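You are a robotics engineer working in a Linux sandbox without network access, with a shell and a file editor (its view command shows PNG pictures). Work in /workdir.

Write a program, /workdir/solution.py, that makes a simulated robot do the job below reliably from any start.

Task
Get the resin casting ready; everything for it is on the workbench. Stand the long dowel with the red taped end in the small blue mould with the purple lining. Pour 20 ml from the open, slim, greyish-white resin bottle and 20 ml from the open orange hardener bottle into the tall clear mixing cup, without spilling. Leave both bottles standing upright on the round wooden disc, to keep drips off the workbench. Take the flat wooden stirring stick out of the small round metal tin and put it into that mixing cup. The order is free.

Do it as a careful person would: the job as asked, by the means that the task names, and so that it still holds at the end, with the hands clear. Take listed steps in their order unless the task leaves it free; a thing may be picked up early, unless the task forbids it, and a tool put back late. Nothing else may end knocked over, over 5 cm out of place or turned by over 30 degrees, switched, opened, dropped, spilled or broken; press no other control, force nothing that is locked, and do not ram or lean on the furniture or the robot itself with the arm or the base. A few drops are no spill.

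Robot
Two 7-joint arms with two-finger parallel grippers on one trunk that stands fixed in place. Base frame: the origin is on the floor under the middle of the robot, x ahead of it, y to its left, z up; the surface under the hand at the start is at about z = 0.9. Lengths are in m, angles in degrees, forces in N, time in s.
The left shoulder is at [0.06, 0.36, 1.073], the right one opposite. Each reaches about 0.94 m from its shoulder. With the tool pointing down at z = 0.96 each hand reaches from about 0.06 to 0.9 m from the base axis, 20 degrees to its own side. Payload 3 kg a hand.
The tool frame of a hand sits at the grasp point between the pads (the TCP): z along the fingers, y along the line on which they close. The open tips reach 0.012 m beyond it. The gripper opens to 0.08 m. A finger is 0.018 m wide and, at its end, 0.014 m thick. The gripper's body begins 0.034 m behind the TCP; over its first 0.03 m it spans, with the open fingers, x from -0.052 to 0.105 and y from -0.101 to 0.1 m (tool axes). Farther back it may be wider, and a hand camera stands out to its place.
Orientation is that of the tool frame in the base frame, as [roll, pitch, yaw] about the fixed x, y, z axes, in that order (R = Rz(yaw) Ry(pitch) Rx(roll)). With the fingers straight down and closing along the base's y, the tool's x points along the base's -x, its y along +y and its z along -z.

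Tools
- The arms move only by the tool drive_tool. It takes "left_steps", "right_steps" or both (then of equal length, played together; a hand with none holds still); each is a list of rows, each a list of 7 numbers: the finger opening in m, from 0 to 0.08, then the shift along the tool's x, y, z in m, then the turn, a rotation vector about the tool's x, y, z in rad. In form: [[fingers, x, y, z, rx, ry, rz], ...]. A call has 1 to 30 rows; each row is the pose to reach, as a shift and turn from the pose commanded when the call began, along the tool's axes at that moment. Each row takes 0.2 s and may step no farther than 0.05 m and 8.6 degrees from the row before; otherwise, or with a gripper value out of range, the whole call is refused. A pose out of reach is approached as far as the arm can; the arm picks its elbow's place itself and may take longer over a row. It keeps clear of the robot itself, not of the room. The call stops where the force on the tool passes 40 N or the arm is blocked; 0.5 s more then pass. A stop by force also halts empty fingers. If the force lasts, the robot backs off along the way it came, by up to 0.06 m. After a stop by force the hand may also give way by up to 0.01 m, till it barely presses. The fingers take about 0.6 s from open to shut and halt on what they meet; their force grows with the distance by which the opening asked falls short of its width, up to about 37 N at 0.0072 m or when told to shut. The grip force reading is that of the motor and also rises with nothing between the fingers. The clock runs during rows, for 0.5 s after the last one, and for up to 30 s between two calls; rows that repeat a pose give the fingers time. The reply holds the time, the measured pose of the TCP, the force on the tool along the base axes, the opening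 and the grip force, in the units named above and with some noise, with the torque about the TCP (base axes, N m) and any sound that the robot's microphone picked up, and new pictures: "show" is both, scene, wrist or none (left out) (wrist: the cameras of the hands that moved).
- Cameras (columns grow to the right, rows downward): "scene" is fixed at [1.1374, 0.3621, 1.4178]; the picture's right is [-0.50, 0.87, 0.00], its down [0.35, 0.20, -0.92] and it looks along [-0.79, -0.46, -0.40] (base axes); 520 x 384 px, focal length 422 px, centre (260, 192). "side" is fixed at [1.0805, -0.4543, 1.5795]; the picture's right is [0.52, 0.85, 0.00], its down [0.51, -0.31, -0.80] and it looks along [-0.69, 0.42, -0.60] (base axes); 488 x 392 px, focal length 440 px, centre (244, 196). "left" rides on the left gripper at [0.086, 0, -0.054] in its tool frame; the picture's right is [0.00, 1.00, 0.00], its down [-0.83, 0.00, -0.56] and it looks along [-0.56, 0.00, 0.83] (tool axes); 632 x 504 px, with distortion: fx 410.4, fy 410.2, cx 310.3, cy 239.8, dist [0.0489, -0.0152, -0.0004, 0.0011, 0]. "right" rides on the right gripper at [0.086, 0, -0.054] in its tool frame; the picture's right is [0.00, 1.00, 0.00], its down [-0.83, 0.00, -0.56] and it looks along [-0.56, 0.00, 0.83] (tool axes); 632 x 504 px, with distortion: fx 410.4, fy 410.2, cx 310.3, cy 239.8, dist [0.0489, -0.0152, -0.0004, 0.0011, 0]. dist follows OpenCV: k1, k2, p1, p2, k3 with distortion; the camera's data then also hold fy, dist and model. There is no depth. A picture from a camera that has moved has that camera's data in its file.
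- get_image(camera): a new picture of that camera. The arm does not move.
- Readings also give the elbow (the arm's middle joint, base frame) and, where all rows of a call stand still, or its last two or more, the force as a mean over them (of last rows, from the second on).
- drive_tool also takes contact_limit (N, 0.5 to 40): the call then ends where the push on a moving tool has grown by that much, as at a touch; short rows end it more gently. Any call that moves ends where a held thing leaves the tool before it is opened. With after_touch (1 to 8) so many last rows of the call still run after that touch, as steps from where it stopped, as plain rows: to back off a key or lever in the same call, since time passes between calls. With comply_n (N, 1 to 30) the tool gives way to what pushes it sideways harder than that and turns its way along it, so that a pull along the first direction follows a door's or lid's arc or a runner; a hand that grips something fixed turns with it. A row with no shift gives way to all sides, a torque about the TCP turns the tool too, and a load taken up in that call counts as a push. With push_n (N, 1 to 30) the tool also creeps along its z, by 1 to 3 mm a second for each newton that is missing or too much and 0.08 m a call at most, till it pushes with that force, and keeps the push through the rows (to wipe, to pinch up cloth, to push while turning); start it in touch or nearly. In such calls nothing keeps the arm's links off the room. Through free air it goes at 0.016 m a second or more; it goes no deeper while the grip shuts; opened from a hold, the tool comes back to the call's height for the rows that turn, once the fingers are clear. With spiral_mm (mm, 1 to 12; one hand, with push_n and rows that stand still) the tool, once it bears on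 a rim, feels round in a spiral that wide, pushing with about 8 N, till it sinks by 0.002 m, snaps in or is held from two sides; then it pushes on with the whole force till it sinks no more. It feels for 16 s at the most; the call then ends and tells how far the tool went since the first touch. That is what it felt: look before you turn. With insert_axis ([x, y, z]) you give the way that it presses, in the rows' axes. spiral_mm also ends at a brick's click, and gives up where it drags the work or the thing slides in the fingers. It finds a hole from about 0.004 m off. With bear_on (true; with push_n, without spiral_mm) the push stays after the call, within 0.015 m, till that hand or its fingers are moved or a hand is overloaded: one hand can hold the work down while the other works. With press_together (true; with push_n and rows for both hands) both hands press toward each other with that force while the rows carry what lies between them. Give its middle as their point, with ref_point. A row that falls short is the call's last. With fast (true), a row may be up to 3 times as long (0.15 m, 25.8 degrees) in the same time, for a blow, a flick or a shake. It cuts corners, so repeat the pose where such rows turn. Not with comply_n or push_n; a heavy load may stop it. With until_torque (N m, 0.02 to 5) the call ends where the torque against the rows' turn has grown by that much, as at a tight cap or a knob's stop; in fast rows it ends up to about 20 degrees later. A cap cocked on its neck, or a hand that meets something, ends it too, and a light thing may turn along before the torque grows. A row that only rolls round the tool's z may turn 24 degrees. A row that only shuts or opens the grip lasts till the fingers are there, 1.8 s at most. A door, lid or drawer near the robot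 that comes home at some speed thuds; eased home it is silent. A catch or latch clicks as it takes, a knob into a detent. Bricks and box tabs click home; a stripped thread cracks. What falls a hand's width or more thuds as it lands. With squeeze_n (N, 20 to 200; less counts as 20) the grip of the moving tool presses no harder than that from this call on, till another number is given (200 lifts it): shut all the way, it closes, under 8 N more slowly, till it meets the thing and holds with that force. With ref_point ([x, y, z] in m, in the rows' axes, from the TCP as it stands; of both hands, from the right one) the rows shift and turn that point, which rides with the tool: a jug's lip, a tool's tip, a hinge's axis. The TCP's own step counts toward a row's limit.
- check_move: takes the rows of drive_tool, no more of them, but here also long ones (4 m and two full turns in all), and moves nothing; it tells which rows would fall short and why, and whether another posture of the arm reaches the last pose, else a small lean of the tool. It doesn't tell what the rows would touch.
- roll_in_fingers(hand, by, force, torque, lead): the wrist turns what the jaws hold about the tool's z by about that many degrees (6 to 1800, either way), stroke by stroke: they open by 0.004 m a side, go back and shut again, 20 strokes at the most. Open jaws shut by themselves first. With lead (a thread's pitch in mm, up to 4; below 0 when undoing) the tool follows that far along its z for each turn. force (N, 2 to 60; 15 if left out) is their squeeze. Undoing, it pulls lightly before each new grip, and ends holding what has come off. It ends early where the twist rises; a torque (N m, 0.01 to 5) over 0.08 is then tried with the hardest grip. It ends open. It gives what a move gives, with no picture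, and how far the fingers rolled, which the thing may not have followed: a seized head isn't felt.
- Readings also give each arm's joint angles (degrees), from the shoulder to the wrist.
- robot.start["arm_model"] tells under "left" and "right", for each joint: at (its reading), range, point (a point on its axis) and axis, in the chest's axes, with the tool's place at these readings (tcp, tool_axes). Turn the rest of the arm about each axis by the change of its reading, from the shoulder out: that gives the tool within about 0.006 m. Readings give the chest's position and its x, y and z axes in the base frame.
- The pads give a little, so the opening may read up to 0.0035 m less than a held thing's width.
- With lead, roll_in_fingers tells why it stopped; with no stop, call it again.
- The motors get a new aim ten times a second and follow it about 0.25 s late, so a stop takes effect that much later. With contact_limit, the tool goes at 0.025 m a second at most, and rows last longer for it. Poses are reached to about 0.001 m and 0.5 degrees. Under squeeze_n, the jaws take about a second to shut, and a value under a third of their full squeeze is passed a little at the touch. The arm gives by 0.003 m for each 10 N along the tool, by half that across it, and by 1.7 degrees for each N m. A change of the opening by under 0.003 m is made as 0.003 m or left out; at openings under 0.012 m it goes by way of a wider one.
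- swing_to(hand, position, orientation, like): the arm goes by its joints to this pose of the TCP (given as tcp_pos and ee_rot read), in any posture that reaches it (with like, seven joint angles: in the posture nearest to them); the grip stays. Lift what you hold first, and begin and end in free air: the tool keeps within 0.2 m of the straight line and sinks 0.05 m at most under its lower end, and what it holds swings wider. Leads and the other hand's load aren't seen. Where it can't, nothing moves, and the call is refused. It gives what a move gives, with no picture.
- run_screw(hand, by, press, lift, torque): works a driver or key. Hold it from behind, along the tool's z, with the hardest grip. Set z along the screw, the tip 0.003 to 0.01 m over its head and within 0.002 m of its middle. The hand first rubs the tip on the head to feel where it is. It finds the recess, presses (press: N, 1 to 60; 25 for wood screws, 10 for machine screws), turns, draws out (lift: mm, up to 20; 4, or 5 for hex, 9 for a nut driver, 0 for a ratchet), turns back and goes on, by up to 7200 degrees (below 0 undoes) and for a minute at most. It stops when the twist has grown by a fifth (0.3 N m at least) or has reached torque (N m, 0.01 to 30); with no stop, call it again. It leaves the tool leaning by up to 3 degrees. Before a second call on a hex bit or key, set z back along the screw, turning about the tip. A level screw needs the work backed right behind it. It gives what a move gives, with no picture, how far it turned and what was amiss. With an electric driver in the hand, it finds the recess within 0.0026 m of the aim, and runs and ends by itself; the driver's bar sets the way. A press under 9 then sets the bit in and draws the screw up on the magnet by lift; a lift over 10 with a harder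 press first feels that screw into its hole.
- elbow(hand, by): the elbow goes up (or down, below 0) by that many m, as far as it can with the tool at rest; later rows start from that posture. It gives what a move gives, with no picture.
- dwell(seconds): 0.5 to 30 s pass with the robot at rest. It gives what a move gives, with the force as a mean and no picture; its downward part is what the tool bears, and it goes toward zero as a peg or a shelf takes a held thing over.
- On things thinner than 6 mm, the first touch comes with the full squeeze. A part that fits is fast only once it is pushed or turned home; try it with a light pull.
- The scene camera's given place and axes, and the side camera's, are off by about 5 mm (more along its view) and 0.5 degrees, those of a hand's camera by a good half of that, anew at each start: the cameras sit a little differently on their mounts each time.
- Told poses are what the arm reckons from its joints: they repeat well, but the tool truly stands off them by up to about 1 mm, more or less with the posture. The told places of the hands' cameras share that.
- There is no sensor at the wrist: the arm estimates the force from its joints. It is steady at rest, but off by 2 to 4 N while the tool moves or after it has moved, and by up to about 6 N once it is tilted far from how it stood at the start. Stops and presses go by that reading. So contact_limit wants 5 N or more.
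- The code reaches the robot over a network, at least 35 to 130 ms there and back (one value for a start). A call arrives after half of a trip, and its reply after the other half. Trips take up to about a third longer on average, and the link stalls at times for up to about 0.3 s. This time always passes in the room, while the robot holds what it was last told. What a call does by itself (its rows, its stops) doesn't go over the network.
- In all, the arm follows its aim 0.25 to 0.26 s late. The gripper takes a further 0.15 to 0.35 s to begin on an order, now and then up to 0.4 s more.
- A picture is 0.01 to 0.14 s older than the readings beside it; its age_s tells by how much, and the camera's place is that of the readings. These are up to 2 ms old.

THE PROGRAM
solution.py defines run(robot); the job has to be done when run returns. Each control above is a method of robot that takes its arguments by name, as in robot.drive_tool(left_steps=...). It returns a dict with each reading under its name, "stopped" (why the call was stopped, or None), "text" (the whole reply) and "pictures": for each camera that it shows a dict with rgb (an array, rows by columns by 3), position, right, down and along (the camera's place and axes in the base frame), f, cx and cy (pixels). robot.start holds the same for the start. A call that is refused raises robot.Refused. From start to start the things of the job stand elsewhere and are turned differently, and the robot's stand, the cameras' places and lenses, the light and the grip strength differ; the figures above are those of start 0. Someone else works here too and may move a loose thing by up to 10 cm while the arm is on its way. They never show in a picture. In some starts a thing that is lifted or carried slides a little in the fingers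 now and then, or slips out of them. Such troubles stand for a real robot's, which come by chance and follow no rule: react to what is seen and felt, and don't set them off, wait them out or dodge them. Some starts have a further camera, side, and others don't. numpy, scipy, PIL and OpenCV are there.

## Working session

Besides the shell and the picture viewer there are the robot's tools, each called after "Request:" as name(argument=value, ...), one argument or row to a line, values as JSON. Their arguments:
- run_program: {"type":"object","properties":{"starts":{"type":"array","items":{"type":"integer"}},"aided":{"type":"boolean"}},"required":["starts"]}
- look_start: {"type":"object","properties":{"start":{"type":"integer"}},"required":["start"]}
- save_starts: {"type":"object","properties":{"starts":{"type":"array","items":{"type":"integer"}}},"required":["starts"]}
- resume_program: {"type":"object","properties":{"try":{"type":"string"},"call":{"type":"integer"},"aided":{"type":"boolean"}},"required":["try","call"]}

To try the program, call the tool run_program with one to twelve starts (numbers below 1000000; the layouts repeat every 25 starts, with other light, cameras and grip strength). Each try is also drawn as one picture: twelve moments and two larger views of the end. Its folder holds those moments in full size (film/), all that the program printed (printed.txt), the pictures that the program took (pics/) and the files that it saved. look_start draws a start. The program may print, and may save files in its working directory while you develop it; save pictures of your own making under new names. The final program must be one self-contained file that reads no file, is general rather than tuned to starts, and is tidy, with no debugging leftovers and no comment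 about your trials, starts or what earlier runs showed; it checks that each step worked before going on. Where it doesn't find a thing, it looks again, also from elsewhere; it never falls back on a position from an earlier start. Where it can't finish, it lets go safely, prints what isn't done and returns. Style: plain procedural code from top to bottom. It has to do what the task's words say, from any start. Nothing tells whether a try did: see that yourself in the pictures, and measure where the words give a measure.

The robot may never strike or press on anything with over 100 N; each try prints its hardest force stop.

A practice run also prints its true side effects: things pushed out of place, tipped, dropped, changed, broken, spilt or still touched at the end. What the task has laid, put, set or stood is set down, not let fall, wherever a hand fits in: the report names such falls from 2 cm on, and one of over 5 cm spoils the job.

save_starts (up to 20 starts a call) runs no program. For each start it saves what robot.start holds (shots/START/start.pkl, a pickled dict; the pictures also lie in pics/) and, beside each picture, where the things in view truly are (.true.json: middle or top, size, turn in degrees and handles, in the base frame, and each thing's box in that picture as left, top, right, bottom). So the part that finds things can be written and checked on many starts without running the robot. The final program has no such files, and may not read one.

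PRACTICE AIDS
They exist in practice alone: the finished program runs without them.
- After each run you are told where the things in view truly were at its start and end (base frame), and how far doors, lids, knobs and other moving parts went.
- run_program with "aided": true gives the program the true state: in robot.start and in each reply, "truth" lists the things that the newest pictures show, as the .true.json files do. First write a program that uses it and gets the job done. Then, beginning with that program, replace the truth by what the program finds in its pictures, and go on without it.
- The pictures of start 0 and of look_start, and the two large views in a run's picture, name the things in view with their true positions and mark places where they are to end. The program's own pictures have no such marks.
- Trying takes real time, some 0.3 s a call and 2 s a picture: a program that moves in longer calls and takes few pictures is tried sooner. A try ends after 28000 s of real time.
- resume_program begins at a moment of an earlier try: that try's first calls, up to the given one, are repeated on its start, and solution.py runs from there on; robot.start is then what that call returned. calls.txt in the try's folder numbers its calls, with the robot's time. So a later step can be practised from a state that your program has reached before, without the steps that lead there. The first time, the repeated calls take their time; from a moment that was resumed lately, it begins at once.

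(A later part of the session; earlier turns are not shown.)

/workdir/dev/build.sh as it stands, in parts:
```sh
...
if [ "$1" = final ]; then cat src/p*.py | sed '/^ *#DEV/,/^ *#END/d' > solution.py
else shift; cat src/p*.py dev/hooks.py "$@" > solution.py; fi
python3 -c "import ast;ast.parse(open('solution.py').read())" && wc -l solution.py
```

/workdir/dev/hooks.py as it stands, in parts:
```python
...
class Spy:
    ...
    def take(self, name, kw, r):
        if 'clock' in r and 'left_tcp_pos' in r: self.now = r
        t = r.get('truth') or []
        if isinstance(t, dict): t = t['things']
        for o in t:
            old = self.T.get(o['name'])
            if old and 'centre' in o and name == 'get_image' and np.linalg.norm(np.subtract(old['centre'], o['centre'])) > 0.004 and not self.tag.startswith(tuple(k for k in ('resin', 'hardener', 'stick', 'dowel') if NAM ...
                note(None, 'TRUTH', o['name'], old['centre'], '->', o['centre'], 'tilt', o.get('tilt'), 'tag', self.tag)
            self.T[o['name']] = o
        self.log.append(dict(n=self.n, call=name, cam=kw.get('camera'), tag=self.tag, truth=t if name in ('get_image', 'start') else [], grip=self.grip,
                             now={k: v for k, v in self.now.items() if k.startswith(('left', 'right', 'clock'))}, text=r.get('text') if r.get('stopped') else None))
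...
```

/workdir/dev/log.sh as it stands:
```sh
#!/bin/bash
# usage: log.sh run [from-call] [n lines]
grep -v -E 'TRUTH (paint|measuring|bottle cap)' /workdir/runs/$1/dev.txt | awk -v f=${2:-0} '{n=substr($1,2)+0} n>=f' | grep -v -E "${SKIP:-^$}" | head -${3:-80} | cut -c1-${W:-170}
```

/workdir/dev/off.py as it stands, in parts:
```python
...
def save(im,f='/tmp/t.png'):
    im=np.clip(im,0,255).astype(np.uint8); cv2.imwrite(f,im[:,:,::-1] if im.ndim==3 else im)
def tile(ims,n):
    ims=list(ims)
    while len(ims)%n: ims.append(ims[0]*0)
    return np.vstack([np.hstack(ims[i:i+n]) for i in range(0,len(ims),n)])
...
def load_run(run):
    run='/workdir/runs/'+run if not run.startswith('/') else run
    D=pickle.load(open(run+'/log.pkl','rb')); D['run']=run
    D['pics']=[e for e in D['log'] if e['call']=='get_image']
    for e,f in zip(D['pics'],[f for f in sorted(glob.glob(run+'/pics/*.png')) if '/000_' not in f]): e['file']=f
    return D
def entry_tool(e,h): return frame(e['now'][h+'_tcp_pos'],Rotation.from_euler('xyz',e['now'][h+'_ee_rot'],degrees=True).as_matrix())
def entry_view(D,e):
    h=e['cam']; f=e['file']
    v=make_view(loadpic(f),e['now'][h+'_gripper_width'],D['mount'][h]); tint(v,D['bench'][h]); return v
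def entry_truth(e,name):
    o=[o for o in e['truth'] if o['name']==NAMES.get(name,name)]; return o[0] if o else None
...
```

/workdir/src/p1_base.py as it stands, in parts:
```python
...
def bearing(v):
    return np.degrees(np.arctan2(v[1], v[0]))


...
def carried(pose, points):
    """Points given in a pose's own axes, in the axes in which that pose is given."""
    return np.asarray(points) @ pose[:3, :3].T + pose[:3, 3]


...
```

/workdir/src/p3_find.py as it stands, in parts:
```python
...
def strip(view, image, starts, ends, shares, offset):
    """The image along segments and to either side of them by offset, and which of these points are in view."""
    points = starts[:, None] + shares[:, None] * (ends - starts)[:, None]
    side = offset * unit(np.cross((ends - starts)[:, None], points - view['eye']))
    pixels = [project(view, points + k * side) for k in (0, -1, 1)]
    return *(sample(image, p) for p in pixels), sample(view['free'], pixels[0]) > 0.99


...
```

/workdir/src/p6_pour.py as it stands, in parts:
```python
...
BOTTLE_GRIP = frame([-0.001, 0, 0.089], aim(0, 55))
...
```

```bash
cd /workdir; for s in 37 38 39 50 54 58 59 60; do echo "== $s"; grep -E 'dip|level|Setback|STOPPED|SOUND|short|hold \[' runs/013_start$s/dev.txt | grep -v touch | sed -E 's/ score.*//; s/^\[[0-9]+ [0-9]+s\] //; s/ None$//' | cut -c1-200 | tr '\n' '|'; echo; done
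```

```text
== 37
TRUTH measuring cup [0.569, 0.082, 0.916] -> [0.575, 0.014, 0.916] tilt 0 tag resin level|TRUTH measuring cup [0.575, 0.014, 0.916] -> [0.569, 0.082, 0.916] tilt 0 tag resin level|level 65.4|dip 82.3 82.2|TRUTH measuring cup [0.569, 0.082, 0.916] -> [0.575, 0.014, 0.916] tilt 0 tag resin level|TRUTH measuring cup [0.575, 0.014, 0.916] -> [0.569, 0.082, 0.916] tilt 0 tag resin level|level 59.6|dip 84.6 84.4|TRUTH measuring cup [0.569, 0.082, 0.916] -> [0.575, 0.014, 0.916] tilt 0 tag resin level|TRUTH measuring cup [0.575, 0.014, 0.916] -> [0.569, 0.082, 0.916] tilt 0 tag resin level|level 53.0|dip 85.5 85.6|TRUTH measuring cup [0.569, 0.082, 0.916] -> [0.575, 0.014, 0.916] tilt 0 tag resin level|TRUTH measuring cup [0.575, 0.014, 0.916] -> [0.569, 0.082, 0.916] tilt 0 tag resin level|level 48.0|TRUTH measuring cup [0.569, 0.082, 0.916] -> [0.575, 0.014, 0.916] tilt 0 tag hardener level|TRUTH measuring cup [0.575, 0.014, 0.916] -> [0.569, 0.082, 0.916] tilt 0 tag hardener level|level 52.6|dip 86.1 86.2|TRUTH measuring cup [0.569, 0.082, 0.916] -> [0.575, 0.014, 0.916] tilt 0 tag hardener level|TRUTH measuring cup [0.575, 0.014, 0.916] -> [0.569, 0.082, 0.916] tilt 0 tag hardener level|level 48.4|dip 89.0 89.1|TRUTH measuring cup [0.569, 0.082, 0.916] -> [0.575, 0.014, 0.916] tilt 0 tag hardener level|TRUTH measuring cup [0.575, 0.014, 0.916] -> [0.569, 0.082, 0.916] tilt 0 tag hardener level|level 37.8|dip 89.4 89.3|TRUTH measuring cup [0.569, 0.082, 0.916] -> [0.575, 0.014, 0.916] tilt 0 tag hardener level|TRUTH measuring cup [0.575, 0.014, 0.916] -> [0.569, 0.082, 0.916] tilt 0 tag hardener level|level 37.0|
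== 38
TRUTH measuring cup [0.569, 0.132, 0.916] -> [0.575, 0.064, 0.916] tilt 0 tag resin level|TRUTH bottle cap [0.7, -0.37, 0.908] -> [0.7, -0.3, 0.908] tilt 0 tag resin level|TRUTH measuring cup [0.575, 0.064, 0.916] -> [0.569, 0.132, 0.916] tilt 0 tag resin level|TRUTH bottle cap [0.7, -0.3, 0.908] -> [0.7, -0.37, 0.908] tilt 0 tag resin level|level 55.0|dip 85.4 85.4|TRUTH measuring cup [0.569, 0.132, 0.916] -> [0.575, 0.064, 0.916] tilt 0 tag resin level|TRUTH bottle cap [0.7, -0.37, 0.908] -> [0.7, -0.3, 0.908] tilt 0 tag resin level|TRUTH measuring cup [0.575, 0.064, 0.916] -> [0.569, 0.132, 0.916] tilt 0 tag resin level|TRUTH bottle cap [0.7, -0.3, 0.908] -> [0.7, -0.37, 0.908] tilt 0 tag resin level|level 49.2|dip 87.8 87.8|TRUTH measuring cup [0.569, 0.132, 0.916] -> [0.575, 0.064, 0.916] tilt 0 tag resin level|TRUTH bottle cap [0.7, -0.37, 0.908] -> [0.7, -0.3, 0.908] tilt 0 tag resin level|TRUTH measuring cup [0.575, 0.064, 0.916] -> [0.569, 0.132, 0.916] tilt 0 tag resin level|TRUTH bottle cap [0.7, -0.3, 0.908] -> [0.7, -0.37, 0.908] tilt 0 tag resin level|level 40.6|dip 88.3 88.0|TRUTH measuring cup [0.569, 0.132, 0.916] -> [0.575, 0.064, 0.916] tilt 0 tag resin level|TRUTH bottle cap [0.7, -0.37, 0.908] -> [0.7, -0.3, 0.908] tilt 0 tag resin level|TRUTH measuring cup [0.575, 0.064, 0.916] -> [0.569, 0.132, 0.916] tilt 0 tag resin level|TRUTH bottle cap [0.7, -0.3, 0.908] -> [0.7, -0.37, 0.908] tilt 0 tag resin level|level 39.4|TRUTH measuring cup [0.569, 0.132, 0.916] -> [0.575, 0.064, 0.916] tilt 0 tag hardener level|TRUTH bottle cap [0.7, -0.37, 0.908] -> [0.7, -0.3, 0.908] tilt 0 tag hardener level|TRUTH measuring cup [0.575, 0.064, 0.916] -> [0.569, 0.132, 0.916] tilt 0 tag hardener level|TRUTH bottle cap [0.7, -0.3, 0.908] -> [0.7, -0.37, 0.908] tilt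 0 tag hardener level|level 67.4|dip 81.7 81.9|TRUTH measuring cup [0.569, 0.132, 0.916] -> [0.575, 0.064, 0.916] tilt 0 tag hardener level|TRUTH bottle cap [0.7, -0.37, 0.908] -> [0.7, -0.3, 0.908] tilt 0 tag hardener level|TRUTH measuring cup [0.575, 0.064, 0.916] -> [0.569, 0.132, 0.916] tilt 0 tag hardener level|TRUTH bottle cap [0.7, -0.3, 0.908] -> [0.7, -0.37, 0.908] tilt 0 tag hardener level|level 63.8|dip 84.8 85.0|TRUTH measuring cup [0.569, 0.132, 0.916] -> [0.575, 0.064, 0.916] tilt 0 tag hardener level|TRUTH bottle cap [0.7, -0.37, 0.908] -> [0.7, -0.3, 0.908] tilt 0 tag hardener level|TRUTH measuring cup [0.575, 0.064, 0.916] -> [0.569, 0.132, 0.916] tilt 0 tag hardener level|TRUTH bottle cap [0.7, -0.3, 0.908] -> [0.7, -0.37, 0.908] tilt 0 tag hardener level|level 52.8|dip 85.4 85.4|TRUTH measuring cup [0.569, 0.132, 0.916] -> [0.575, 0.064, 0.916] tilt 0 tag hardener level|TRUTH bottle cap [0.7, -0.37, 0.908] -> [0.7, -0.3, 0.908] tilt 0 tag hardener level|TRUTH measuring cup [0.575, 0.064, 0.916] -> [0.569, 0.132, 0.916] tilt 0 tag hardener level|TRUTH bottle cap [0.7, -0.3, 0.908] -> [0.7, -0.37, 0.908] tilt 0 tag hardener level|level 51.6|
== 39
TRUTH bottle cap [0.7, -0.37, 0.908] -> [0.7, -0.3, 0.908] tilt 0 tag resin level|TRUTH measuring cup [0.569, 0.132, 0.916] -> [0.575, 0.064, 0.916] tilt 0 tag resin level|TRUTH bottle cap [0.7, -0.3, 0.908] -> [0.7, -0.37, 0.908] tilt 0 tag resin level|TRUTH measuring cup [0.575, 0.064, 0.916] -> [0.569, 0.132, 0.916] tilt 0 tag resin level|level 67.6|dip 81.7 81.6|TRUTH bottle cap [0.7, -0.37, 0.908] -> [0.7, -0.3, 0.908] tilt 0 tag resin level|TRUTH measuring cup [0.569, 0.132, 0.916] -> [0.575, 0.064, 0.916] tilt 0 tag resin level|TRUTH bottle cap [0.7, -0.3, 0.908] -> [0.7, -0.37, 0.908] tilt 0 tag resin level|TRUTH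 measuring cup [0.575, 0.064, 0.916] -> [0.569, 0.132, 0.916] tilt 0 tag resin level|level 64.2|dip 84.6 84.6|TRUTH bottle cap [0.7, -0.37, 0.908] -> [0.7, -0.3, 0.908] tilt 0 tag resin level|TRUTH measuring cup [0.569, 0.132, 0.916] -> [0.575, 0.064, 0.916] tilt 0 tag resin level|TRUTH bottle cap [0.7, -0.3, 0.908] -> [0.7, -0.37, 0.908] tilt 0 tag resin level|TRUTH measuring cup [0.575, 0.064, 0.916] -> [0.569, 0.132, 0.916] tilt 0 tag resin level|level 53.4|dip 85.1 84.9|TRUTH bottle cap [0.7, -0.37, 0.908] -> [0.7, -0.3, 0.908] tilt 0 tag resin level|TRUTH measuring cup [0.569, 0.132, 0.916] -> [0.575, 0.064, 0.916] tilt 0 tag resin level|TRUTH bottle cap [0.7, -0.3, 0.908] -> [0.7, -0.37, 0.908] tilt 0 tag resin level|TRUTH measuring cup [0.575, 0.064, 0.916] -> [0.569, 0.132, 0.916] tilt 0 tag resin level|level 52.0|TRUTH bottle cap [0.7, -0.37, 0.908] -> [0.7, -0.3, 0.908] tilt 0 tag hardener level|TRUTH measuring cup [0.569, 0.132, 0.916] -> [0.575, 0.064, 0.916] tilt 0 tag hardener level|TRUTH bottle cap [0.7, -0.3, 0.908] -> [0.7, -0.37, 0.908] tilt 0 tag hardener level|TRUTH measuring cup [0.575, 0.064, 0.916] -> [0.569, 0.132, 0.916] tilt 0 tag hardener level|level 58.6|dip 84.4 84.7|TRUTH bottle cap [0.7, -0.37, 0.908] -> [0.7, -0.3, 0.908] tilt 0 tag hardener level|TRUTH measuring cup [0.569, 0.132, 0.916] -> [0.575, 0.064, 0.916] tilt 0 tag hardener level|TRUTH bottle cap [0.7, -0.3, 0.908] -> [0.7, -0.37, 0.908] tilt 0 tag hardener level|TRUTH measuring cup [0.575, 0.064, 0.916] -> [0.569, 0.132, 0.916] tilt 0 tag hardener level|level 50.4|dip 86.5 86.4|TRUTH bottle cap [0.7, -0.37, 0.908] -> [0.7, -0.3, 0.908] tilt 0 tag hardener level|TRUTH measuring cup [0.569, 0.132, 0.916] -> [0.575, 0.064, 0.916] tilt 0 tag hardener level|TRUTH bottle cap [0.7, -0.3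, 0.908] -> [0.7, -0.37, 0.908] tilt 0 tag hardener level|TRUTH measuring cup [0.575, 0.064, 0.916] -> [0.569, 0.132, 0.916] tilt 0 tag hardener level|level 45.2|dip 87.2 86.9|TRUTH bottle cap [0.7, -0.37, 0.908] -> [0.7, -0.3, 0.908] tilt 0 tag hardener level|TRUTH measuring cup [0.569, 0.132, 0.916] -> [0.575, 0.064, 0.916] tilt 0 tag hardener level|TRUTH bottle cap [0.7, -0.3, 0.908] -> [0.7, -0.37, 0.908] tilt 0 tag hardener level|TRUTH measuring cup [0.575, 0.064, 0.916] -> [0.569, 0.132, 0.916] tilt 0 tag hardener level|level 42.8|
== 50
TRUTH measuring cup [0.569, 0.132, 0.916] -> [0.575, 0.064, 0.916] tilt 0 tag resin level|TRUTH bottle cap [0.7, -0.37, 0.908] -> [0.7, -0.3, 0.908] tilt 0 tag resin level|TRUTH measuring cup [0.575, 0.064, 0.916] -> [0.569, 0.132, 0.916] tilt 0 tag resin level|TRUTH bottle cap [0.7, -0.3, 0.908] -> [0.7, -0.37, 0.908] tilt 0 tag resin level|level 63.8|dip 82.8 83.1|TRUTH measuring cup [0.569, 0.132, 0.916] -> [0.575, 0.064, 0.916] tilt 0 tag resin level|TRUTH bottle cap [0.7, -0.37, 0.908] -> [0.7, -0.3, 0.908] tilt 0 tag resin level|TRUTH measuring cup [0.575, 0.064, 0.916] -> [0.569, 0.132, 0.916] tilt 0 tag resin level|TRUTH bottle cap [0.7, -0.3, 0.908] -> [0.7, -0.37, 0.908] tilt 0 tag resin level|level 55.6|dip 84.9 85.1|TRUTH measuring cup [0.569, 0.132, 0.916] -> [0.575, 0.064, 0.916] tilt 0 tag resin level|TRUTH bottle cap [0.7, -0.37, 0.908] -> [0.7, -0.3, 0.908] tilt 0 tag resin level|TRUTH measuring cup [0.575, 0.064, 0.916] -> [0.569, 0.132, 0.916] tilt 0 tag resin level|TRUTH bottle cap [0.7, -0.3, 0.908] -> [0.7, -0.37, 0.908] tilt 0 tag resin level|level 44.6|STOPPED stopped in row 6 (right hand): the held thing left the tool; the commanded pose is now the measured one|Setback in pouring 20 ml of hardener and standing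 its bottle on the disc: the right arm stopped: stopped in row 6 (right hand): the held thing left the tool; the commanded pose is now the measured one|TRUTH measuring cup [0.569, 0.132, 0.916] -> [0.575, 0.064, 0.916] tilt 0 tag hardener level|TRUTH bottle cap [0.7, -0.37, 0.908] -> [0.7, -0.3, 0.908] tilt 0 tag hardener level|TRUTH measuring cup [0.575, 0.064, 0.916] -> [0.569, 0.132, 0.916] tilt 0 tag hardener level|TRUTH bottle cap [0.7, -0.3, 0.908] -> [0.7, -0.37, 0.908] tilt 0 tag hardener level|level 63.6|dip 82.9 82.6|TRUTH measuring cup [0.569, 0.132, 0.916] -> [0.575, 0.064, 0.916] tilt 0 tag hardener level|TRUTH bottle cap [0.7, -0.37, 0.908] -> [0.7, -0.3, 0.908] tilt 0 tag hardener level|TRUTH measuring cup [0.575, 0.064, 0.916] -> [0.569, 0.132, 0.916] tilt 0 tag hardener level|TRUTH bottle cap [0.7, -0.3, 0.908] -> [0.7, -0.37, 0.908] tilt 0 tag hardener level|level 59.4|dip 85.4 85.1|TRUTH measuring cup [0.569, 0.132, 0.916] -> [0.575, 0.064, 0.916] tilt 0 tag hardener level|TRUTH bottle cap [0.7, -0.37, 0.908] -> [0.7, -0.3, 0.908] tilt 0 tag hardener level|TRUTH measuring cup [0.575, 0.064, 0.916] -> [0.569, 0.132, 0.916] tilt 0 tag hardener level|TRUTH bottle cap [0.7, -0.3, 0.908] -> [0.7, -0.37, 0.908] tilt 0 tag hardener level|level 50.6|dip 86.0 85.8|TRUTH measuring cup [0.569, 0.132, 0.916] -> [0.575, 0.064, 0.916] tilt 0 tag hardener level|TRUTH bottle cap [0.7, -0.37, 0.908] -> [0.7, -0.3, 0.908] tilt 0 tag hardener level|TRUTH measuring cup [0.575, 0.064, 0.916] -> [0.569, 0.132, 0.916] tilt 0 tag hardener level|TRUTH bottle cap [0.7, -0.3, 0.908] -> [0.7, -0.37, 0.908] tilt 0 tag hardener level|level 49.2|dip 86.3 86.6|TRUTH measuring cup [0.569, 0.132, 0.916] -> [0.575, 0.064, 0.916] tilt 0 tag hardener level|TRUTH bottle cap [0.7, -0.37, 0.908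] -> [0.7, -0.3, 0.908] tilt 0 tag hardener level|TRUTH measuring cup [0.575, 0.064, 0.916] -> [0.569, 0.132, 0.916] tilt 0 tag hardener level|TRUTH bottle cap [0.7, -0.3, 0.908] -> [0.7, -0.37, 0.908] tilt 0 tag hardener level|level 46.0|
== 54
TRUTH measuring cup [0.568, 0.132, 0.916] -> [0.574, 0.064, 0.916] tilt 0 tag resin level|TRUTH bottle cap [0.7, -0.37, 0.908] -> [0.7, -0.3, 0.908] tilt 0 tag resin level|TRUTH measuring cup [0.574, 0.064, 0.916] -> [0.568, 0.132, 0.916] tilt 0 tag resin level|TRUTH bottle cap [0.7, -0.3, 0.908] -> [0.7, -0.37, 0.908] tilt 0 tag resin level|level 57.0|dip 84.8 84.9|TRUTH measuring cup [0.568, 0.132, 0.916] -> [0.574, 0.064, 0.916] tilt 0 tag resin level|TRUTH bottle cap [0.7, -0.37, 0.908] -> [0.7, -0.3, 0.908] tilt 0 tag resin level|TRUTH measuring cup [0.574, 0.064, 0.916] -> [0.568, 0.132, 0.916] tilt 0 tag resin level|TRUTH bottle cap [0.7, -0.3, 0.908] -> [0.7, -0.37, 0.908] tilt 0 tag resin level|level 52.8|dip 87.7 87.5|TRUTH measuring cup [0.568, 0.132, 0.916] -> [0.574, 0.064, 0.916] tilt 0 tag resin level|TRUTH bottle cap [0.7, -0.37, 0.908] -> [0.7, -0.3, 0.908] tilt 0 tag resin level|TRUTH measuring cup [0.574, 0.064, 0.916] -> [0.568, 0.132, 0.916] tilt 0 tag resin level|TRUTH bottle cap [0.7, -0.3, 0.908] -> [0.7, -0.37, 0.908] tilt 0 tag resin level|level 43.4|dip 88.2 88.1|TRUTH measuring cup [0.568, 0.132, 0.916] -> [0.574, 0.064, 0.916] tilt 0 tag resin level|TRUTH bottle cap [0.7, -0.37, 0.908] -> [0.7, -0.3, 0.908] tilt 0 tag resin level|TRUTH measuring cup [0.574, 0.064, 0.916] -> [0.568, 0.132, 0.916] tilt 0 tag resin level|TRUTH bottle cap [0.7, -0.3, 0.908] -> [0.7, -0.37, 0.908] tilt 0 tag resin level|level 41.2|TRUTH measuring cup [0.568, 0.132, 0.916] -> [0.574, 0.064, 0.916] tilt 0 tag hardener level|TRUTH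 bottle cap [0.7, -0.37, 0.908] -> [0.7, -0.3, 0.908] tilt 0 tag hardener level|TRUTH measuring cup [0.574, 0.064, 0.916] -> [0.568, 0.132, 0.916] tilt 0 tag hardener level|TRUTH bottle cap [0.7, -0.3, 0.908] -> [0.7, -0.37, 0.908] tilt 0 tag hardener level|hold [1.8 0.  0. ] error [-0.7  0.5 -0.4]|TRUTH measuring cup [0.568, 0.132, 0.916] -> [0.574, 0.064, 0.916] tilt 0 tag hardener level|TRUTH bottle cap [0.7, -0.37, 0.908] -> [0.7, -0.3, 0.908] tilt 0 tag hardener level|TRUTH measuring cup [0.574, 0.064, 0.916] -> [0.568, 0.132, 0.916] tilt 0 tag hardener level|TRUTH bottle cap [0.7, -0.3, 0.908] -> [0.7, -0.37, 0.908] tilt 0 tag hardener level|level 66.0|dip 81.9 82.1|TRUTH measuring cup [0.568, 0.132, 0.916] -> [0.574, 0.064, 0.916] tilt 0 tag hardener level|TRUTH bottle cap [0.7, -0.37, 0.908] -> [0.7, -0.3, 0.908] tilt 0 tag hardener level|TRUTH measuring cup [0.574, 0.064, 0.916] -> [0.568, 0.132, 0.916] tilt 0 tag hardener level|TRUTH bottle cap [0.7, -0.3, 0.908] -> [0.7, -0.37, 0.908] tilt 0 tag hardener level|level 58.0|dip 84.0 84.1|TRUTH measuring cup [0.568, 0.132, 0.916] -> [0.574, 0.064, 0.916] tilt 0 tag hardener level|TRUTH bottle cap [0.7, -0.37, 0.908] -> [0.7, -0.3, 0.908] tilt 0 tag hardener level|TRUTH measuring cup [0.574, 0.064, 0.916] -> [0.568, 0.132, 0.916] tilt 0 tag hardener level|TRUTH bottle cap [0.7, -0.3, 0.908] -> [0.7, -0.37, 0.908] tilt 0 tag hardener level|level 50.4|Setback in standing the dowel in the mould: there is no clear way to look at the mould|
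== 58
TRUTH measuring cup [0.619, 0.132, 0.916] -> [0.625, 0.064, 0.916] tilt 0 tag resin level|TRUTH bottle cap [0.75, -0.37, 0.908] -> [0.75, -0.3, 0.908] tilt 0 tag resin level|TRUTH measuring cup [0.625, 0.064, 0.916] -> [0.619, 0.132, 0.916] tilt 0 tag resin level|TRUTH bottle cap [0.75, -0.3, 0.908] -> [0.75, -0.37, 0.908] tilt 0 tag resin level|level 58.8|dip 84.3 84.1|TRUTH measuring cup [0.619, 0.132, 0.916] -> [0.625, 0.064, 0.916] tilt 0 tag resin level|TRUTH bottle cap [0.75, -0.37, 0.908] -> [0.75, -0.3, 0.908] tilt 0 tag resin level|TRUTH measuring cup [0.625, 0.064, 0.916] -> [0.619, 0.132, 0.916] tilt 0 tag resin level|TRUTH bottle cap [0.75, -0.3, 0.908] -> [0.75, -0.37, 0.908] tilt 0 tag resin level|level 53.2|dip 86.6 86.5|TRUTH measuring cup [0.619, 0.132, 0.916] -> [0.625, 0.064, 0.916] tilt 0 tag resin level|TRUTH bottle cap [0.75, -0.37, 0.908] -> [0.75, -0.3, 0.908] tilt 0 tag resin level|TRUTH measuring cup [0.625, 0.064, 0.916] -> [0.619, 0.132, 0.916] tilt 0 tag resin level|TRUTH bottle cap [0.75, -0.3, 0.908] -> [0.75, -0.37, 0.908] tilt 0 tag resin level|level 45.8|dip 87.4 87.4|TRUTH measuring cup [0.619, 0.132, 0.916] -> [0.625, 0.064, 0.916] tilt 0 tag resin level|TRUTH bottle cap [0.75, -0.37, 0.908] -> [0.75, -0.3, 0.908] tilt 0 tag resin level|TRUTH measuring cup [0.625, 0.064, 0.916] -> [0.619, 0.132, 0.916] tilt 0 tag resin level|TRUTH bottle cap [0.75, -0.3, 0.908] -> [0.75, -0.37, 0.908] tilt 0 tag resin level|level 43.0|TRUTH measuring cup [0.619, 0.132, 0.916] -> [0.625, 0.064, 0.916] tilt 0 tag hardener level|TRUTH bottle cap [0.75, -0.37, 0.908] -> [0.75, -0.3, 0.908] tilt 0 tag hardener level|TRUTH measuring cup [0.625, 0.064, 0.916] -> [0.619, 0.132, 0.916] tilt 0 tag hardener level|TRUTH bottle cap [0.75, -0.3, 0.908] -> [0.75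, -0.37, 0.908] tilt 0 tag hardener level|level 68.2|dip 81.5 81.6|TRUTH measuring cup [0.619, 0.132, 0.916] -> [0.625, 0.064, 0.916] tilt 0 tag hardener level|TRUTH bottle cap [0.75, -0.37, 0.908] -> [0.75, -0.3, 0.908] tilt 0 tag hardener level|TRUTH measuring cup [0.625, 0.064, 0.916] -> [0.619, 0.132, 0.916] tilt 0 tag hardener level|TRUTH bottle cap [0.75, -0.3, 0.908] -> [0.75, -0.37, 0.908] tilt 0 tag hardener level|level 61.6|dip 83.8 83.9|TRUTH measuring cup [0.619, 0.132, 0.916] -> [0.625, 0.064, 0.916] tilt 0 tag hardener level|TRUTH bottle cap [0.75, -0.37, 0.908] -> [0.75, -0.3, 0.908] tilt 0 tag hardener level|TRUTH measuring cup [0.625, 0.064, 0.916] -> [0.619, 0.132, 0.916] tilt 0 tag hardener level|TRUTH bottle cap [0.75, -0.3, 0.908] -> [0.75, -0.37, 0.908] tilt 0 tag hardener level|level 54.8|dip 84.7 84.7|TRUTH measuring cup [0.619, 0.132, 0.916] -> [0.625, 0.064, 0.916] tilt 0 tag hardener level|TRUTH bottle cap [0.75, -0.37, 0.908] -> [0.75, -0.3, 0.908] tilt 0 tag hardener level|TRUTH measuring cup [0.625, 0.064, 0.916] -> [0.619, 0.132, 0.916] tilt 0 tag hardener level|TRUTH bottle cap [0.75, -0.3, 0.908] -> [0.75, -0.37, 0.908] tilt 0 tag hardener level|level 52.2|
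== 59
TRUTH measuring cup [0.569, 0.082, 0.916] -> [0.575, 0.014, 0.916] tilt 0 tag resin level|TRUTH bottle cap [0.7, -0.42, 0.908] -> [0.7, -0.35, 0.908] tilt 0 tag resin level|TRUTH measuring cup [0.575, 0.014, 0.916] -> [0.569, 0.082, 0.916] tilt 0 tag resin level|TRUTH bottle cap [0.7, -0.35, 0.908] -> [0.7, -0.42, 0.908] tilt 0 tag resin level|level 53.6|dip 85.9 86.0|TRUTH measuring cup [0.569, 0.082, 0.916] -> [0.575, 0.014, 0.916] tilt 0 tag resin level|TRUTH bottle cap [0.7, -0.42, 0.908] -> [0.7, -0.35, 0.908] tilt 0 tag resin level|TRUTH measuring cup [0.575, 0.014, 0.916] -> [0.569, 0.082, 0.916] tilt 0 tag resin level|TRUTH bottle cap [0.7, -0.35, 0.908] -> [0.7, -0.42, 0.908] tilt 0 tag resin level|level 47.6|dip 88.4 88.3|TRUTH measuring cup [0.569, 0.082, 0.916] -> [0.575, 0.014, 0.916] tilt 0 tag resin level|TRUTH bottle cap [0.7, -0.42, 0.908] -> [0.7, -0.35, 0.908] tilt 0 tag resin level|TRUTH measuring cup [0.575, 0.014, 0.916] -> [0.569, 0.082, 0.916] tilt 0 tag resin level|TRUTH bottle cap [0.7, -0.35, 0.908] -> [0.7, -0.42, 0.908] tilt 0 tag resin level|level 40.2|dip 89.0 89.0|TRUTH measuring cup [0.569, 0.082, 0.916] -> [0.575, 0.014, 0.916] tilt 0 tag resin level|TRUTH bottle cap [0.7, -0.42, 0.908] -> [0.7, -0.35, 0.908] tilt 0 tag resin level|TRUTH measuring cup [0.575, 0.014, 0.916] -> [0.569, 0.082, 0.916] tilt 0 tag resin level|TRUTH bottle cap [0.7, -0.35, 0.908] -> [0.7, -0.42, 0.908] tilt 0 tag resin level|level 37.2|TRUTH measuring cup [0.569, 0.082, 0.916] -> [0.575, 0.014, 0.916] tilt 0 tag hardener level|TRUTH bottle cap [0.7, -0.42, 0.908] -> [0.7, -0.35, 0.908] tilt 0 tag hardener level|TRUTH measuring cup [0.575, 0.014, 0.916] -> [0.569, 0.082, 0.916] tilt 0 tag hardener level|TRUTH bottle cap [0.7, -0.35, 0.908] -> [0.7, -0.42,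 0.908] tilt 0 tag hardener level|level 57.0|dip 84.8 84.5|TRUTH measuring cup [0.569, 0.082, 0.916] -> [0.575, 0.014, 0.916] tilt 0 tag hardener level|TRUTH bottle cap [0.7, -0.42, 0.908] -> [0.7, -0.35, 0.908] tilt 0 tag hardener level|TRUTH measuring cup [0.575, 0.014, 0.916] -> [0.569, 0.082, 0.916] tilt 0 tag hardener level|TRUTH bottle cap [0.7, -0.35, 0.908] -> [0.7, -0.42, 0.908] tilt 0 tag hardener level|level 51.4|dip 87.0 86.9|TRUTH measuring cup [0.569, 0.082, 0.916] -> [0.575, 0.014, 0.916] tilt 0 tag hardener level|TRUTH bottle cap [0.7, -0.42, 0.908] -> [0.7, -0.35, 0.908] tilt 0 tag hardener level|TRUTH measuring cup [0.575, 0.014, 0.916] -> [0.569, 0.082, 0.916] tilt 0 tag hardener level|TRUTH bottle cap [0.7, -0.35, 0.908] -> [0.7, -0.42, 0.908] tilt 0 tag hardener level|level 43.8|dip 87.7 87.6|TRUTH measuring cup [0.569, 0.082, 0.916] -> [0.575, 0.014, 0.916] tilt 0 tag hardener level|TRUTH bottle cap [0.7, -0.42, 0.908] -> [0.7, -0.35, 0.908] tilt 0 tag hardener level|TRUTH measuring cup [0.575, 0.014, 0.916] -> [0.569, 0.082, 0.916] tilt 0 tag hardener level|TRUTH bottle cap [0.7, -0.35, 0.908] -> [0.7, -0.42, 0.908] tilt 0 tag hardener level|level 41.0|STOPPED stopped (right hand): the arm was blocked; the commanded pose is now the measured one|Setback in standing the dowel in the mould: the right arm stopped: stopped (right hand): the arm was blocked; the commanded pose is now the measured one|
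== 60
TRUTH measuring cup [0.568, 0.132, 0.916] -> [0.574, 0.064, 0.916] tilt 0 tag resin level|TRUTH measuring cup [0.574, 0.064, 0.916] -> [0.568, 0.132, 0.916] tilt 0 tag resin level|TRUTH measuring cup [0.574, 0.064, 0.916] -> [0.568, 0.132, 0.916] tilt 0 tag resin level|TRUTH measuring cup [0.568, 0.132, 0.916] -> [0.574, 0.064, 0.916] tilt 0 tag resin level|TRUTH measuring cup [0.568, 0.132, 0.916] -> [0.574, 0.064, 0.916] tilt 0 tag resin level|TRUTH measuring cup [0.574, 0.064, 0.916] -> [0.568, 0.132, 0.916] tilt 0 tag resin level|level 65.8|dip 81.9 81.9|TRUTH measuring cup [0.568, 0.132, 0.916] -> [0.574, 0.064, 0.916] tilt 0 tag resin level|TRUTH measuring cup [0.574, 0.064, 0.916] -> [0.568, 0.132, 0.916] tilt 0 tag resin level|level 60.8|dip 84.5 84.3|TRUTH measuring cup [0.568, 0.132, 0.916] -> [0.574, 0.064, 0.916] tilt 0 tag resin level|TRUTH measuring cup [0.574, 0.064, 0.916] -> [0.568, 0.132, 0.916] tilt 0 tag resin level|level 53.6|dip 85.4 85.4|TRUTH measuring cup [0.568, 0.132, 0.916] -> [0.574, 0.064, 0.916] tilt 0 tag resin level|TRUTH measuring cup [0.574, 0.064, 0.916] -> [0.568, 0.132, 0.916] tilt 0 tag resin level|level 48.8|TRUTH measuring cup [0.568, 0.132, 0.916] -> [0.574, 0.064, 0.916] tilt 0 tag hardener level|TRUTH measuring cup [0.574, 0.064, 0.916] -> [0.568, 0.132, 0.916] tilt 0 tag hardener level|level 69.6|dip 81.1 81.0|TRUTH measuring cup [0.568, 0.132, 0.916] -> [0.574, 0.064, 0.916] tilt 0 tag hardener level|TRUTH measuring cup [0.574, 0.064, 0.916] -> [0.568, 0.132, 0.916] tilt 0 tag hardener level|TRUTH measuring cup [0.574, 0.064, 0.916] -> [0.568, 0.132, 0.916] tilt 0 tag hardener level|TRUTH measuring cup [0.568, 0.132, 0.916] -> [0.574, 0.064, 0.916] tilt 0 tag hardener level|TRUTH measuring cup [0.568, 0.132, 0.916] -> [0.574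, 0.064, 0.916] tilt 0 tag hardener level|TRUTH measuring cup [0.574, 0.064, 0.916] -> [0.568, 0.132, 0.916] tilt 0 tag hardener level|level 65.6|dip 82.0 82.2|TRUTH measuring cup [0.568, 0.132, 0.916] -> [0.574, 0.064, 0.916] tilt 0 tag hardener level|TRUTH measuring cup [0.574, 0.064, 0.916] -> [0.568, 0.132, 0.916] tilt 0 tag hardener level|level 61.2|dip 84.0 84.1|TRUTH measuring cup [0.568, 0.132, 0.916] -> [0.574, 0.064, 0.916] tilt 0 tag hardener level|TRUTH measuring cup [0.574, 0.064, 0.916] -> [0.568, 0.132, 0.916] tilt 0 tag hardener level|level 55.8|dip 84.7 84.7|TRUTH measuring cup [0.568, 0.132, 0.916] -> [0.574, 0.064, 0.916] tilt 0 tag hardener level|TRUTH measuring cup [0.574, 0.064, 0.916] -> [0.568, 0.132, 0.916] tilt 0 tag hardener level|level 53.0|
```

```bash
cd /workdir; python3 - <<'EOF'
s=open('dev/hooks.py').read()
s=s.replace("if old and 'centre' in o and name","if old and not o['name'].startswith(('paint','measuring','bottle cap')) and 'centre' in o and name")
open('dev/hooks.py','w').write(s)
EOF
cat > dev/pours.py <<'EOF'
import sys,re,glob
for d in sorted(glob.glob(f'/workdir/runs/{sys.argv[1]}_start*')):
    out=[]; t=None
    for l in open(d+'/dev.txt'):
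        w=l.split()[2:]
        if not w: continue
        if w[0]=='dip': t=float(w[2]); out.append(f'>{w[2]}({float(w[2])-float(w[1]):+.1f})')
        elif w[0]=='level': out.append(w[1]+(f'[K{float(w[1])+3.35*(t-82):.1f}]' if t else '')); t=None
        elif w[0]=='print': out.append('\n    ')
        elif w[0]=='hold' and w[1]!='None': out.append('SLID')
    print(d.split('start')[1],' '.join(out).strip())
EOF
python3 dev/pours.py 013; SKIP='locate|on disc|calib' dev/log.sh 013_start50 0 62
```

```text
37 65.4 >82.2(-0.1) 59.6[K60.3] >84.4(-0.2) 53.0[K61.0] >85.6(+0.1) 48.0[K60.1] 
     52.6 >86.2(+0.1) 48.4[K62.5] >89.1(+0.1) 37.8[K61.6] >89.3(-0.1) 37.0[K61.5]
38 55.0 >85.4(+0.0) 49.2[K60.6] >87.8(+0.0) 40.6[K60.0] >88.0(-0.3) 39.4[K59.5] 
     67.4 >81.9(+0.2) 63.8[K63.5] >85.0(+0.2) 52.8[K62.8] >85.4(+0.0) 51.6[K63.0]
39 67.6 >81.6(-0.1) 64.2[K62.9] >84.6(+0.0) 53.4[K62.1] >84.9(-0.2) 52.0[K61.7] 
     58.6 >84.7(+0.3) 50.4[K59.4] >86.4(-0.1) 45.2[K59.9] >86.9(-0.3) 42.8[K59.2]
50 63.8 >83.1(+0.3) 55.6[K59.3] >85.1(+0.2) 44.6[K55.0] 
     
     63.6 >82.6(-0.3) 59.4[K61.4] >85.1(-0.3) 50.6[K61.0] >85.8(-0.2) 49.2[K61.9] >86.6(+0.3) 46.0[K61.4]
54 57.0 >84.9(+0.1) 52.8[K62.5] >87.5(-0.2) 43.4[K61.8] >88.1(-0.1) 41.2[K61.6] 
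     SLID 66.0 >82.1(+0.2) 58.0[K58.3] >84.1(+0.1) 50.4[K57.4]
58 58.8 >84.1(-0.2) 53.2[K60.2] >86.5(-0.1) 45.8[K60.9] >87.4(+0.0) 43.0[K61.1] 
     68.2 >81.6(+0.1) 61.6[K60.3] >83.9(+0.1) 54.8[K61.2] >84.7(+0.0) 52.2[K61.2]
59 53.6 >86.0(+0.1) 47.6[K61.0] >88.3(-0.1) 40.2[K61.3] >89.0(+0.0) 37.2[K60.7] 
     57.0 >84.5(-0.3) 51.4[K59.8] >86.9(-0.1) 43.8[K60.2] >87.6(-0.1) 41.0[K59.8]
60 65.8 >81.9(+0.0) 60.8[K60.5] >84.3(-0.2) 53.6[K61.3] >85.4(+0.0) 48.8[K60.2] 
     69.6 >81.0(-0.1) 65.6[K62.2] >82.2(+0.2) 61.2[K61.9] >84.1(+0.1) 55.8[K62.8] >84.7(+0.0) 53.0[K62.0]
[64 82s] stick in tin 0.72 {'centre': [0.571, 0.231, 0.954], 'yaw': 85.0, 'tilt': 63, 'foot_top_z': [0.904, 1.005]}
[64 82s] choose take the resin 45 [(0.55, 90)]
[64 82s] print -29 grab 90 off 61
[68 116s] near resin 1.0 [-0.7  0.7  0. ] [-0.7 -2.3]
[71 118s] near resin 1.0 [ 0. -2.  0.] [-0. -5.]
[77 126s] choose pour the resin 43 [(0.46, (140, 0))]
[80 132s] hold None error [ 2.5  0.4 -1. ]
[80 132s] cup 0.98 [ 2. -1.]
[80 132s] level 63.8 score 1.21 rival 0.22
[83 144s] dip 82.8 83.1 None
[87 149s] hold None error [ 4.4 -0.1 -0.5]
[87 149s] cup 1.02 [ 1. -1.]
[87 149s] level 55.6 score 1.11 rival 0.14
[90 160s] dip 84.9 85.1 None
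[94 166s] hold None error [ 4.3  0.5 -0.6]
[94 166s] cup 1.03 [ 1. -1.]
[94 166s] level 44.6 score 1.2 rival 0.18
[95 168s] choose stand the resin on the disc 10 [(0.69, (165, 0))]
[98 174s] hold None error [ 3.9  0.1 -1.3]
[98 174s] disc 0.0 [ 0.  -3.5]
[99 177s] choose look at the disc 39 [(0.94, (105, 65))]
[105 188s] watch disc [ 0.401  -0.3365  0.9   ] 0.74 [1.  0.5]
[107 196s] touch right True [ 0.3546 -0.3281  1.0101] short 0.0111
[108 197s] touch right True [ 0.3547 -0.3281  1.0101] short 0.0111
[177 283s] stick in tin 0.74 {'centre': [0.571, 0.231, 0.954], 'yaw': 85.0, 'tilt': 63, 'foot_top_z': [0.904, 1.005]}
[177 283s] choose take the hardener 42 [(0.83, -45)]
[177 283s] print 32 grab -45 off 77
[181 296s] near hardener 1.0 [0.3 1.7 0. ] [-1.  -1.3]
[184 298s] near hardener 1.0 [0.  2.7 0. ] [-1.3 -0.3]
[189 305s] STOPPED stopped in row 6 (right hand): the held thing left the tool; the commanded pose is now the measured one
[189 305s] Setback in pouring 20 ml of hardener and standing its bottle on the disc: the right arm stopped: stopped in row 6 (right hand): the held thing left the tool; t
[255 386s] stick in tin 0.75 {'centre': [0.571, 0.231, 0.954], 'yaw': 85.0, 'tilt': 63, 'foot_top_z': [0.904, 1.005]}
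[255 386s] choose take the hardener 7 [(0.23, -60)]
[255 386s] print 40 grab -60 off 80
[259 400s] near hardener 1.0 [2.3 1.  0. ] [ 0.3 -2.3]
[262 402s] near hardener 1.0 [1.3 2.3 0. ] [-0.7 -1. ]
[268 410s] choose pour the hardener 31 [(0.46, (110, 0))]
[271 420s] hold None error [-2.5 -0.6 -0.2]
[271 420s] cup 1.13 [ 1. -1.]
[271 420s] level 63.6 score 1.79 rival 0.56
[274 431s] dip 82.9 82.6 None
[278 437s] hold None error [-2.5  0.2  0.2]
[278 437s] cup 1.14 [ 1. -1.]
[278 437s] level 59.4 score 2.21 rival 0.73
[281 448s] dip 85.4 85.1 None
[285 454s] hold None error [-2.8 -0.3  0.7]
[285 454s] cup 1.16 [ 1. -1.]
[285 454s] level 50.6 score 2.08 rival 0.6
[288 464s] dip 86.0 85.8 None
[292 470s] hold None error [-2.2 -1.1 -0.2]
[292 470s] cup 1.16 [ 1. -1.]
[292 470s] level 49.2 score 2.03 rival 0.44
[295 481s] dip 86.3 86.6 None
[299 487s] hold None error [-2.5 -0.1  0.1]
[299 487s] cup 1.13 [ 1. -1.]
[299 487s] level 46.0 score 1.6 rival 0.47
[300 490s] choose stand the hardener on the disc 33 [(0.8, (165, 225))]
[303 496s] hold None error [-1.9 -0.4  0.7]
[303 496s] disc 0.71 [ 0.5 -3. ]
[304 502s] touch right True [ 0.4432 -0.3163  1.0067] short 0.0077
[305 503s] touch right True [ 0.4432 -0.3163  1.0067] short 0.0077
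[374 590s] stick in tin 0.74 {'centre': [0.571, 0.231, 0.954], 'yaw': 85.0, 'tilt': 63, 'foot_top_z': [0.904, 1.005]}
```

```bash
cd /workdir; cat > /tmp/s1.py <<'EOF'
exec(open('dev/off.py').read())
D=load_run('013_start50')
es=[e for e in D['pics'] if e['tag'] in('resin shut','resin level','resin over disc') and e['cam']=='right']
ims=[]
for e in es:
    v=entry_view(D,e); o=entry_truth(e,'resin'); tool=entry_tool(e,'right')
    print(e['n'],e['tag'],o and {k:o[k] for k in o if k in('centre','tilt','yaw','foot_top_z')}, o and (carried(np.linalg.inv(tool),o['centre'])*1000).round(1), e['now']['right_gripper_width'],e['now']['right_finger_force'])
    ims.append(v['rgb'][60:504,166:466])
save(tile(ims,5))
EOF
python3 /tmp/s1.py
```

```text
75 resin shut {'centre': [0.436, -0.185, 0.96], 'yaw': 2.0, 'tilt': 0, 'foot_top_z': [0.9, 1.02]} [13.5 -0.  26. ] 0.0419 43.3
80 resin level {'centre': [0.636, -0.099, 1.075], 'yaw': 55.0, 'tilt': 0, 'foot_top_z': [1.015, 1.135]} [14.3  0.4 26.6] 0.0418 42.4
87 resin level {'centre': [0.635, -0.097, 1.075], 'yaw': 62.0, 'tilt': 2, 'foot_top_z': [1.014, 1.135]} [12.5 -0.1 27.2] 0.041 39.6
94 resin level {'centre': [0.635, -0.098, 1.075], 'yaw': 62.0, 'tilt': 2, 'foot_top_z': [1.014, 1.135]} [12.7  0.5 27.3] 0.041 39.3
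98 resin over disc {'centre': [0.351, -0.328, 1.011], 'yaw': 88.0, 'tilt': 1, 'foot_top_z': [0.951, 1.072]} [13.3  0.1 27.7] 0.041 39.2
```

View /tmp/t.png

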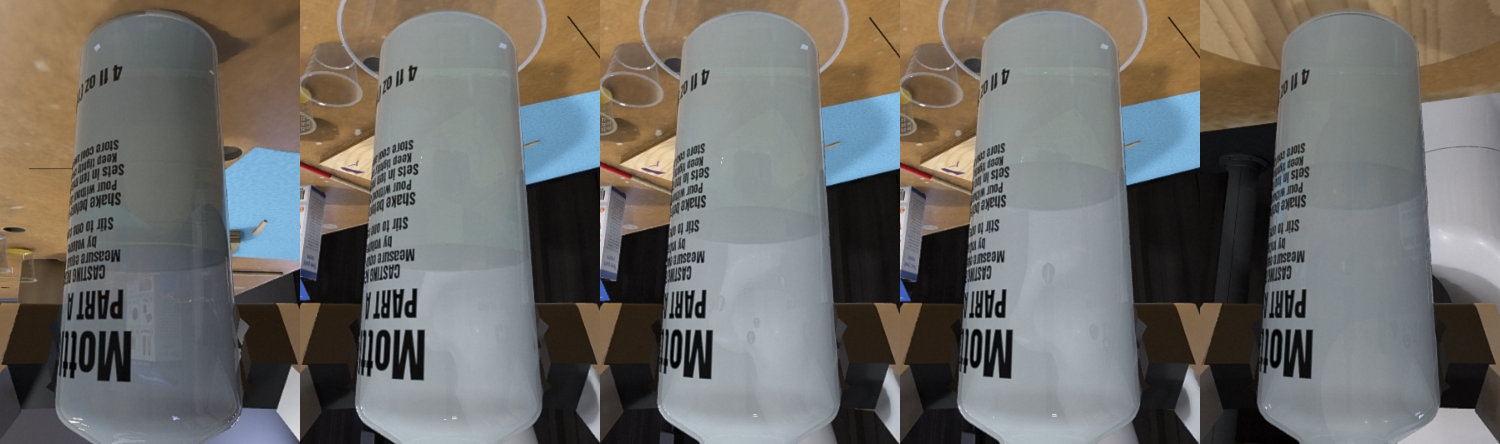

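```bash
cd /workdir; cat > /tmp/s1.py <<'EOF'
exec(open('dev/off.py').read())
for s in (37,38,39,50,54,58,59,60):
    D=load_run(f'013_start{s}')
    for name in ('resin','hardener'):
        out=[]
        for e in D['pics']:
            if e['tag'] in(name+' shut',name+' level',name+' over disc') and e['cam']=='right':
                o=entry_truth(e,name); tool=entry_tool(e,'right')
                if o is None: continue
                c=carried(BOTTLE_GRIP@np.linalg.inv(tool),o['centre'])*1000-[0,0,60]
                out.append(f"{e['tag'].split()[1][0]}({c[0]:.0f},{c[2]:.0f},t{o['tilt']},y{(o['yaw']-bearing(tool[:3,1]))%360:.0f},g{e['now']['right_gripper_width']*1000:.1f})")
        print(s,name[0],' '.join(out))
D=load_run('013_start50')
print([ (e['n'],entry_truth(e,'hardener')['centre'],entry_truth(e,'hardener')['yaw']) for e in D['pics'] if entry_truth(e,'hardener') and 180<e['n']<240][:5])
for e in D['log'][186:192]: print(e['n'],e['call'],e['now']['clock'],e['now']['right_tcp_pos'],e['now']['right_gripper_width'],e['now']['right_wrist_force'],(e['text'] or '')[-300:] if e['n']==189 else '')
EOF
python3 /tmp/s1.py
```

```text
37 r s(-0,-0,t1,y14,g41.3) l(-1,-0,t1,y14,g41.3) l(-0,-0,t1,y14,g41.3) l(-1,-0,t0,y13,g41.3) l(-1,0,t1,y14,g41.3) o(-0,0,t1,y13,g41.3)
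37 h s(-1,1,t0,y235,g41.9) l(-1,0,t0,y235,g41.9) l(-1,-0,t0,y235,g41.9) l(-1,1,t0,y235,g41.9) l(-0,1,t0,y236,g41.9) o(-1,0,t0,y236,g41.9)
38 r s(-1,0,t0,y22,g42.1) l(-0,0,t1,y23,g42.1) l(-1,0,t0,y23,g42.1) l(-0,-0,t0,y22,g42.0) l(-0,-0,t0,y23,g42.0) o(-0,0,t0,y22,g42.0)
38 h s(1,0,t0,y174,g42.0) l(0,-0,t0,y174,g42.0) l(-0,0,t0,y174,g41.9) l(0,0,t0,y174,g41.9) l(-1,0,t0,y174,g41.9) o(0,0,t0,y174,g41.9)
39 r s(-1,1,t0,y42,g41.8) l(-1,-0,t0,y43,g41.8) l(-0,1,t0,y42,g41.6) l(-1,0,t0,y42,g41.6) l(-1,0,t0,y42,g41.6) o(-1,0,t1,y42,g41.6)
39 h s(-0,-1,t0,y26,g42.2) l(-0,-1,t0,y26,g42.2) l(-0,-1,t0,y26,g42.2) l(0,-0,t0,y26,g42.2) l(-0,-1,t0,y26,g42.2) o(-0,-1,t0,y26,g42.2)
50 r s(3,-0,t0,y182,g41.9) l(3,-1,t0,y185,g41.8) l(4,-0,t2,y192,g41.0) l(4,-1,t2,y192,g41.0) o(4,-1,t1,y193,g41.0)
50 h s(-1,0,t1,y165,g41.6) s(-1,-0,t1,y180,g42.1) l(-2,-0,t1,y180,g42.1) l(-2,0,t1,y180,g42.1) l(-3,1,t1,y181,g42.1) l(-2,-0,t1,y180,g42.1) l(-3,0,t1,y181,g42.1) o(-2,1,t1,y181,g42.1)
54 r s(1,-0,t0,y25,g42.1) l(0,0,t0,y25,g42.1) l(-0,-1,t0,y25,g42.1) l(0,-0,t0,y25,g42.1) l(0,0,t0,y25,g42.1) o(1,0,t1,y25,g42.1)
54 h s(-1,-0,t0,y138,g41.6) l(1,-0,t0,y141,g41.3) l(1,-0,t1,y141,g41.3) l(1,0,t1,y141,g41.3) l(0,-0,t1,y141,g41.0) o(1,-0,t1,y141,g41.0)
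58 r s(1,1,t1,y23,g42.1) l(1,0,t1,y23,g42.1) l(0,0,t1,y23,g42.1) l(1,0,t0,y23,g42.1) l(1,1,t1,y23,g42.1) o(1,1,t0,y23,g42.1)
58 h s(-0,0,t1,y25,g42.3) l(-1,0,t1,y25,g42.3) l(-0,0,t0,y25,g42.1) l(-0,1,t0,y25,g42.1) l(-0,0,t1,y26,g42.1) o(-1,1,t0,y25,g42.1)
59 r s(-1,0,t1,y14,g41.6) l(-1,-0,t2,y14,g41.6) l(-1,0,t1,y14,g41.3) l(-1,1,t1,y14,g41.3) l(-2,0,t1,y14,g41.3) o(-0,1,t0,y14,g41.3)
59 h s(1,0,t0,y10,g41.6) l(0,0,t0,y10,g41.6) l(1,-1,t1,y11,g41.6) l(0,-1,t0,y11,g41.3) l(0,-0,t0,y11,g41.3) o(2,-0,t0,y11,g41.3)
60 r s(-0,0,t0,y36,g41.6) l(-1,-0,t0,y36,g41.6) l(-1,-0,t0,y35,g41.6) l(-0,-0,t0,y36,g41.6) l(-0,0,t1,y36,g41.3) l(-0,-0,t0,y37,g41.3) o(-1,-0,t0,y36,g41.3)
60 h s(-1,0,t0,y325,g41.6) l(-1,0,t1,y325,g41.6) l(-1,-0,t1,y325,g41.6) l(-1,1,t0,y325,g41.6) l(-1,1,t0,y325,g41.6) l(-1,1,t0,y325,g41.6) l(-1,0,t0,y324,g41.6) o(-1,0,t1,y324,g41.6)
[(181, [0.629, -0.399, 0.96], -150.0), (184, [0.629, -0.399, 0.96], -150.0), (188, [0.627, -0.401, 0.96], -150.0), (196, [0.622, -0.411, 0.96], -150.0), (199, [0.622, -0.411, 0.96], -150.0)]
186 drive_tool 302.3 [0.6275, -0.401, 0.9888] 0.0416 [0.9, -0.1, -0.6] 
187 dwell 303.4 [0.6275, -0.401, 0.9888] 0.0416 [0.9, -0.3, -0.6] 
188 get_image 303.4 [0.6275, -0.401, 0.9888] 0.0416 [0.9, -0.3, -0.6] 
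189 drive_tool 305.2 [0.6262, -0.4012, 1.0957] 0.0 [0.4, -2.0, 0.2] 21, -0.145, 1.311]
right joints allow a turn about the tool's z of: [110.0, -280.0]
chest position: [0.0003, -0.0001, 1.0731]
chest axes: [[1.0, 0.0, -0.0001], [0.0, 1.0, 0.0], [0.0001, 0.0, 1.0]]
stopped in row 6 (right hand): the held thing left the tool; the commanded pose is now the measured one
190 drive_tool 306.3 [0.6262, -0.4013, 1.0956] 0.0 [0.4, -1.7, 0.3] 
191 drive_tool 307.9 [0.6262, -0.4013, 1.0956] 0.02 [0.4, -1.8, 0.3] 
```

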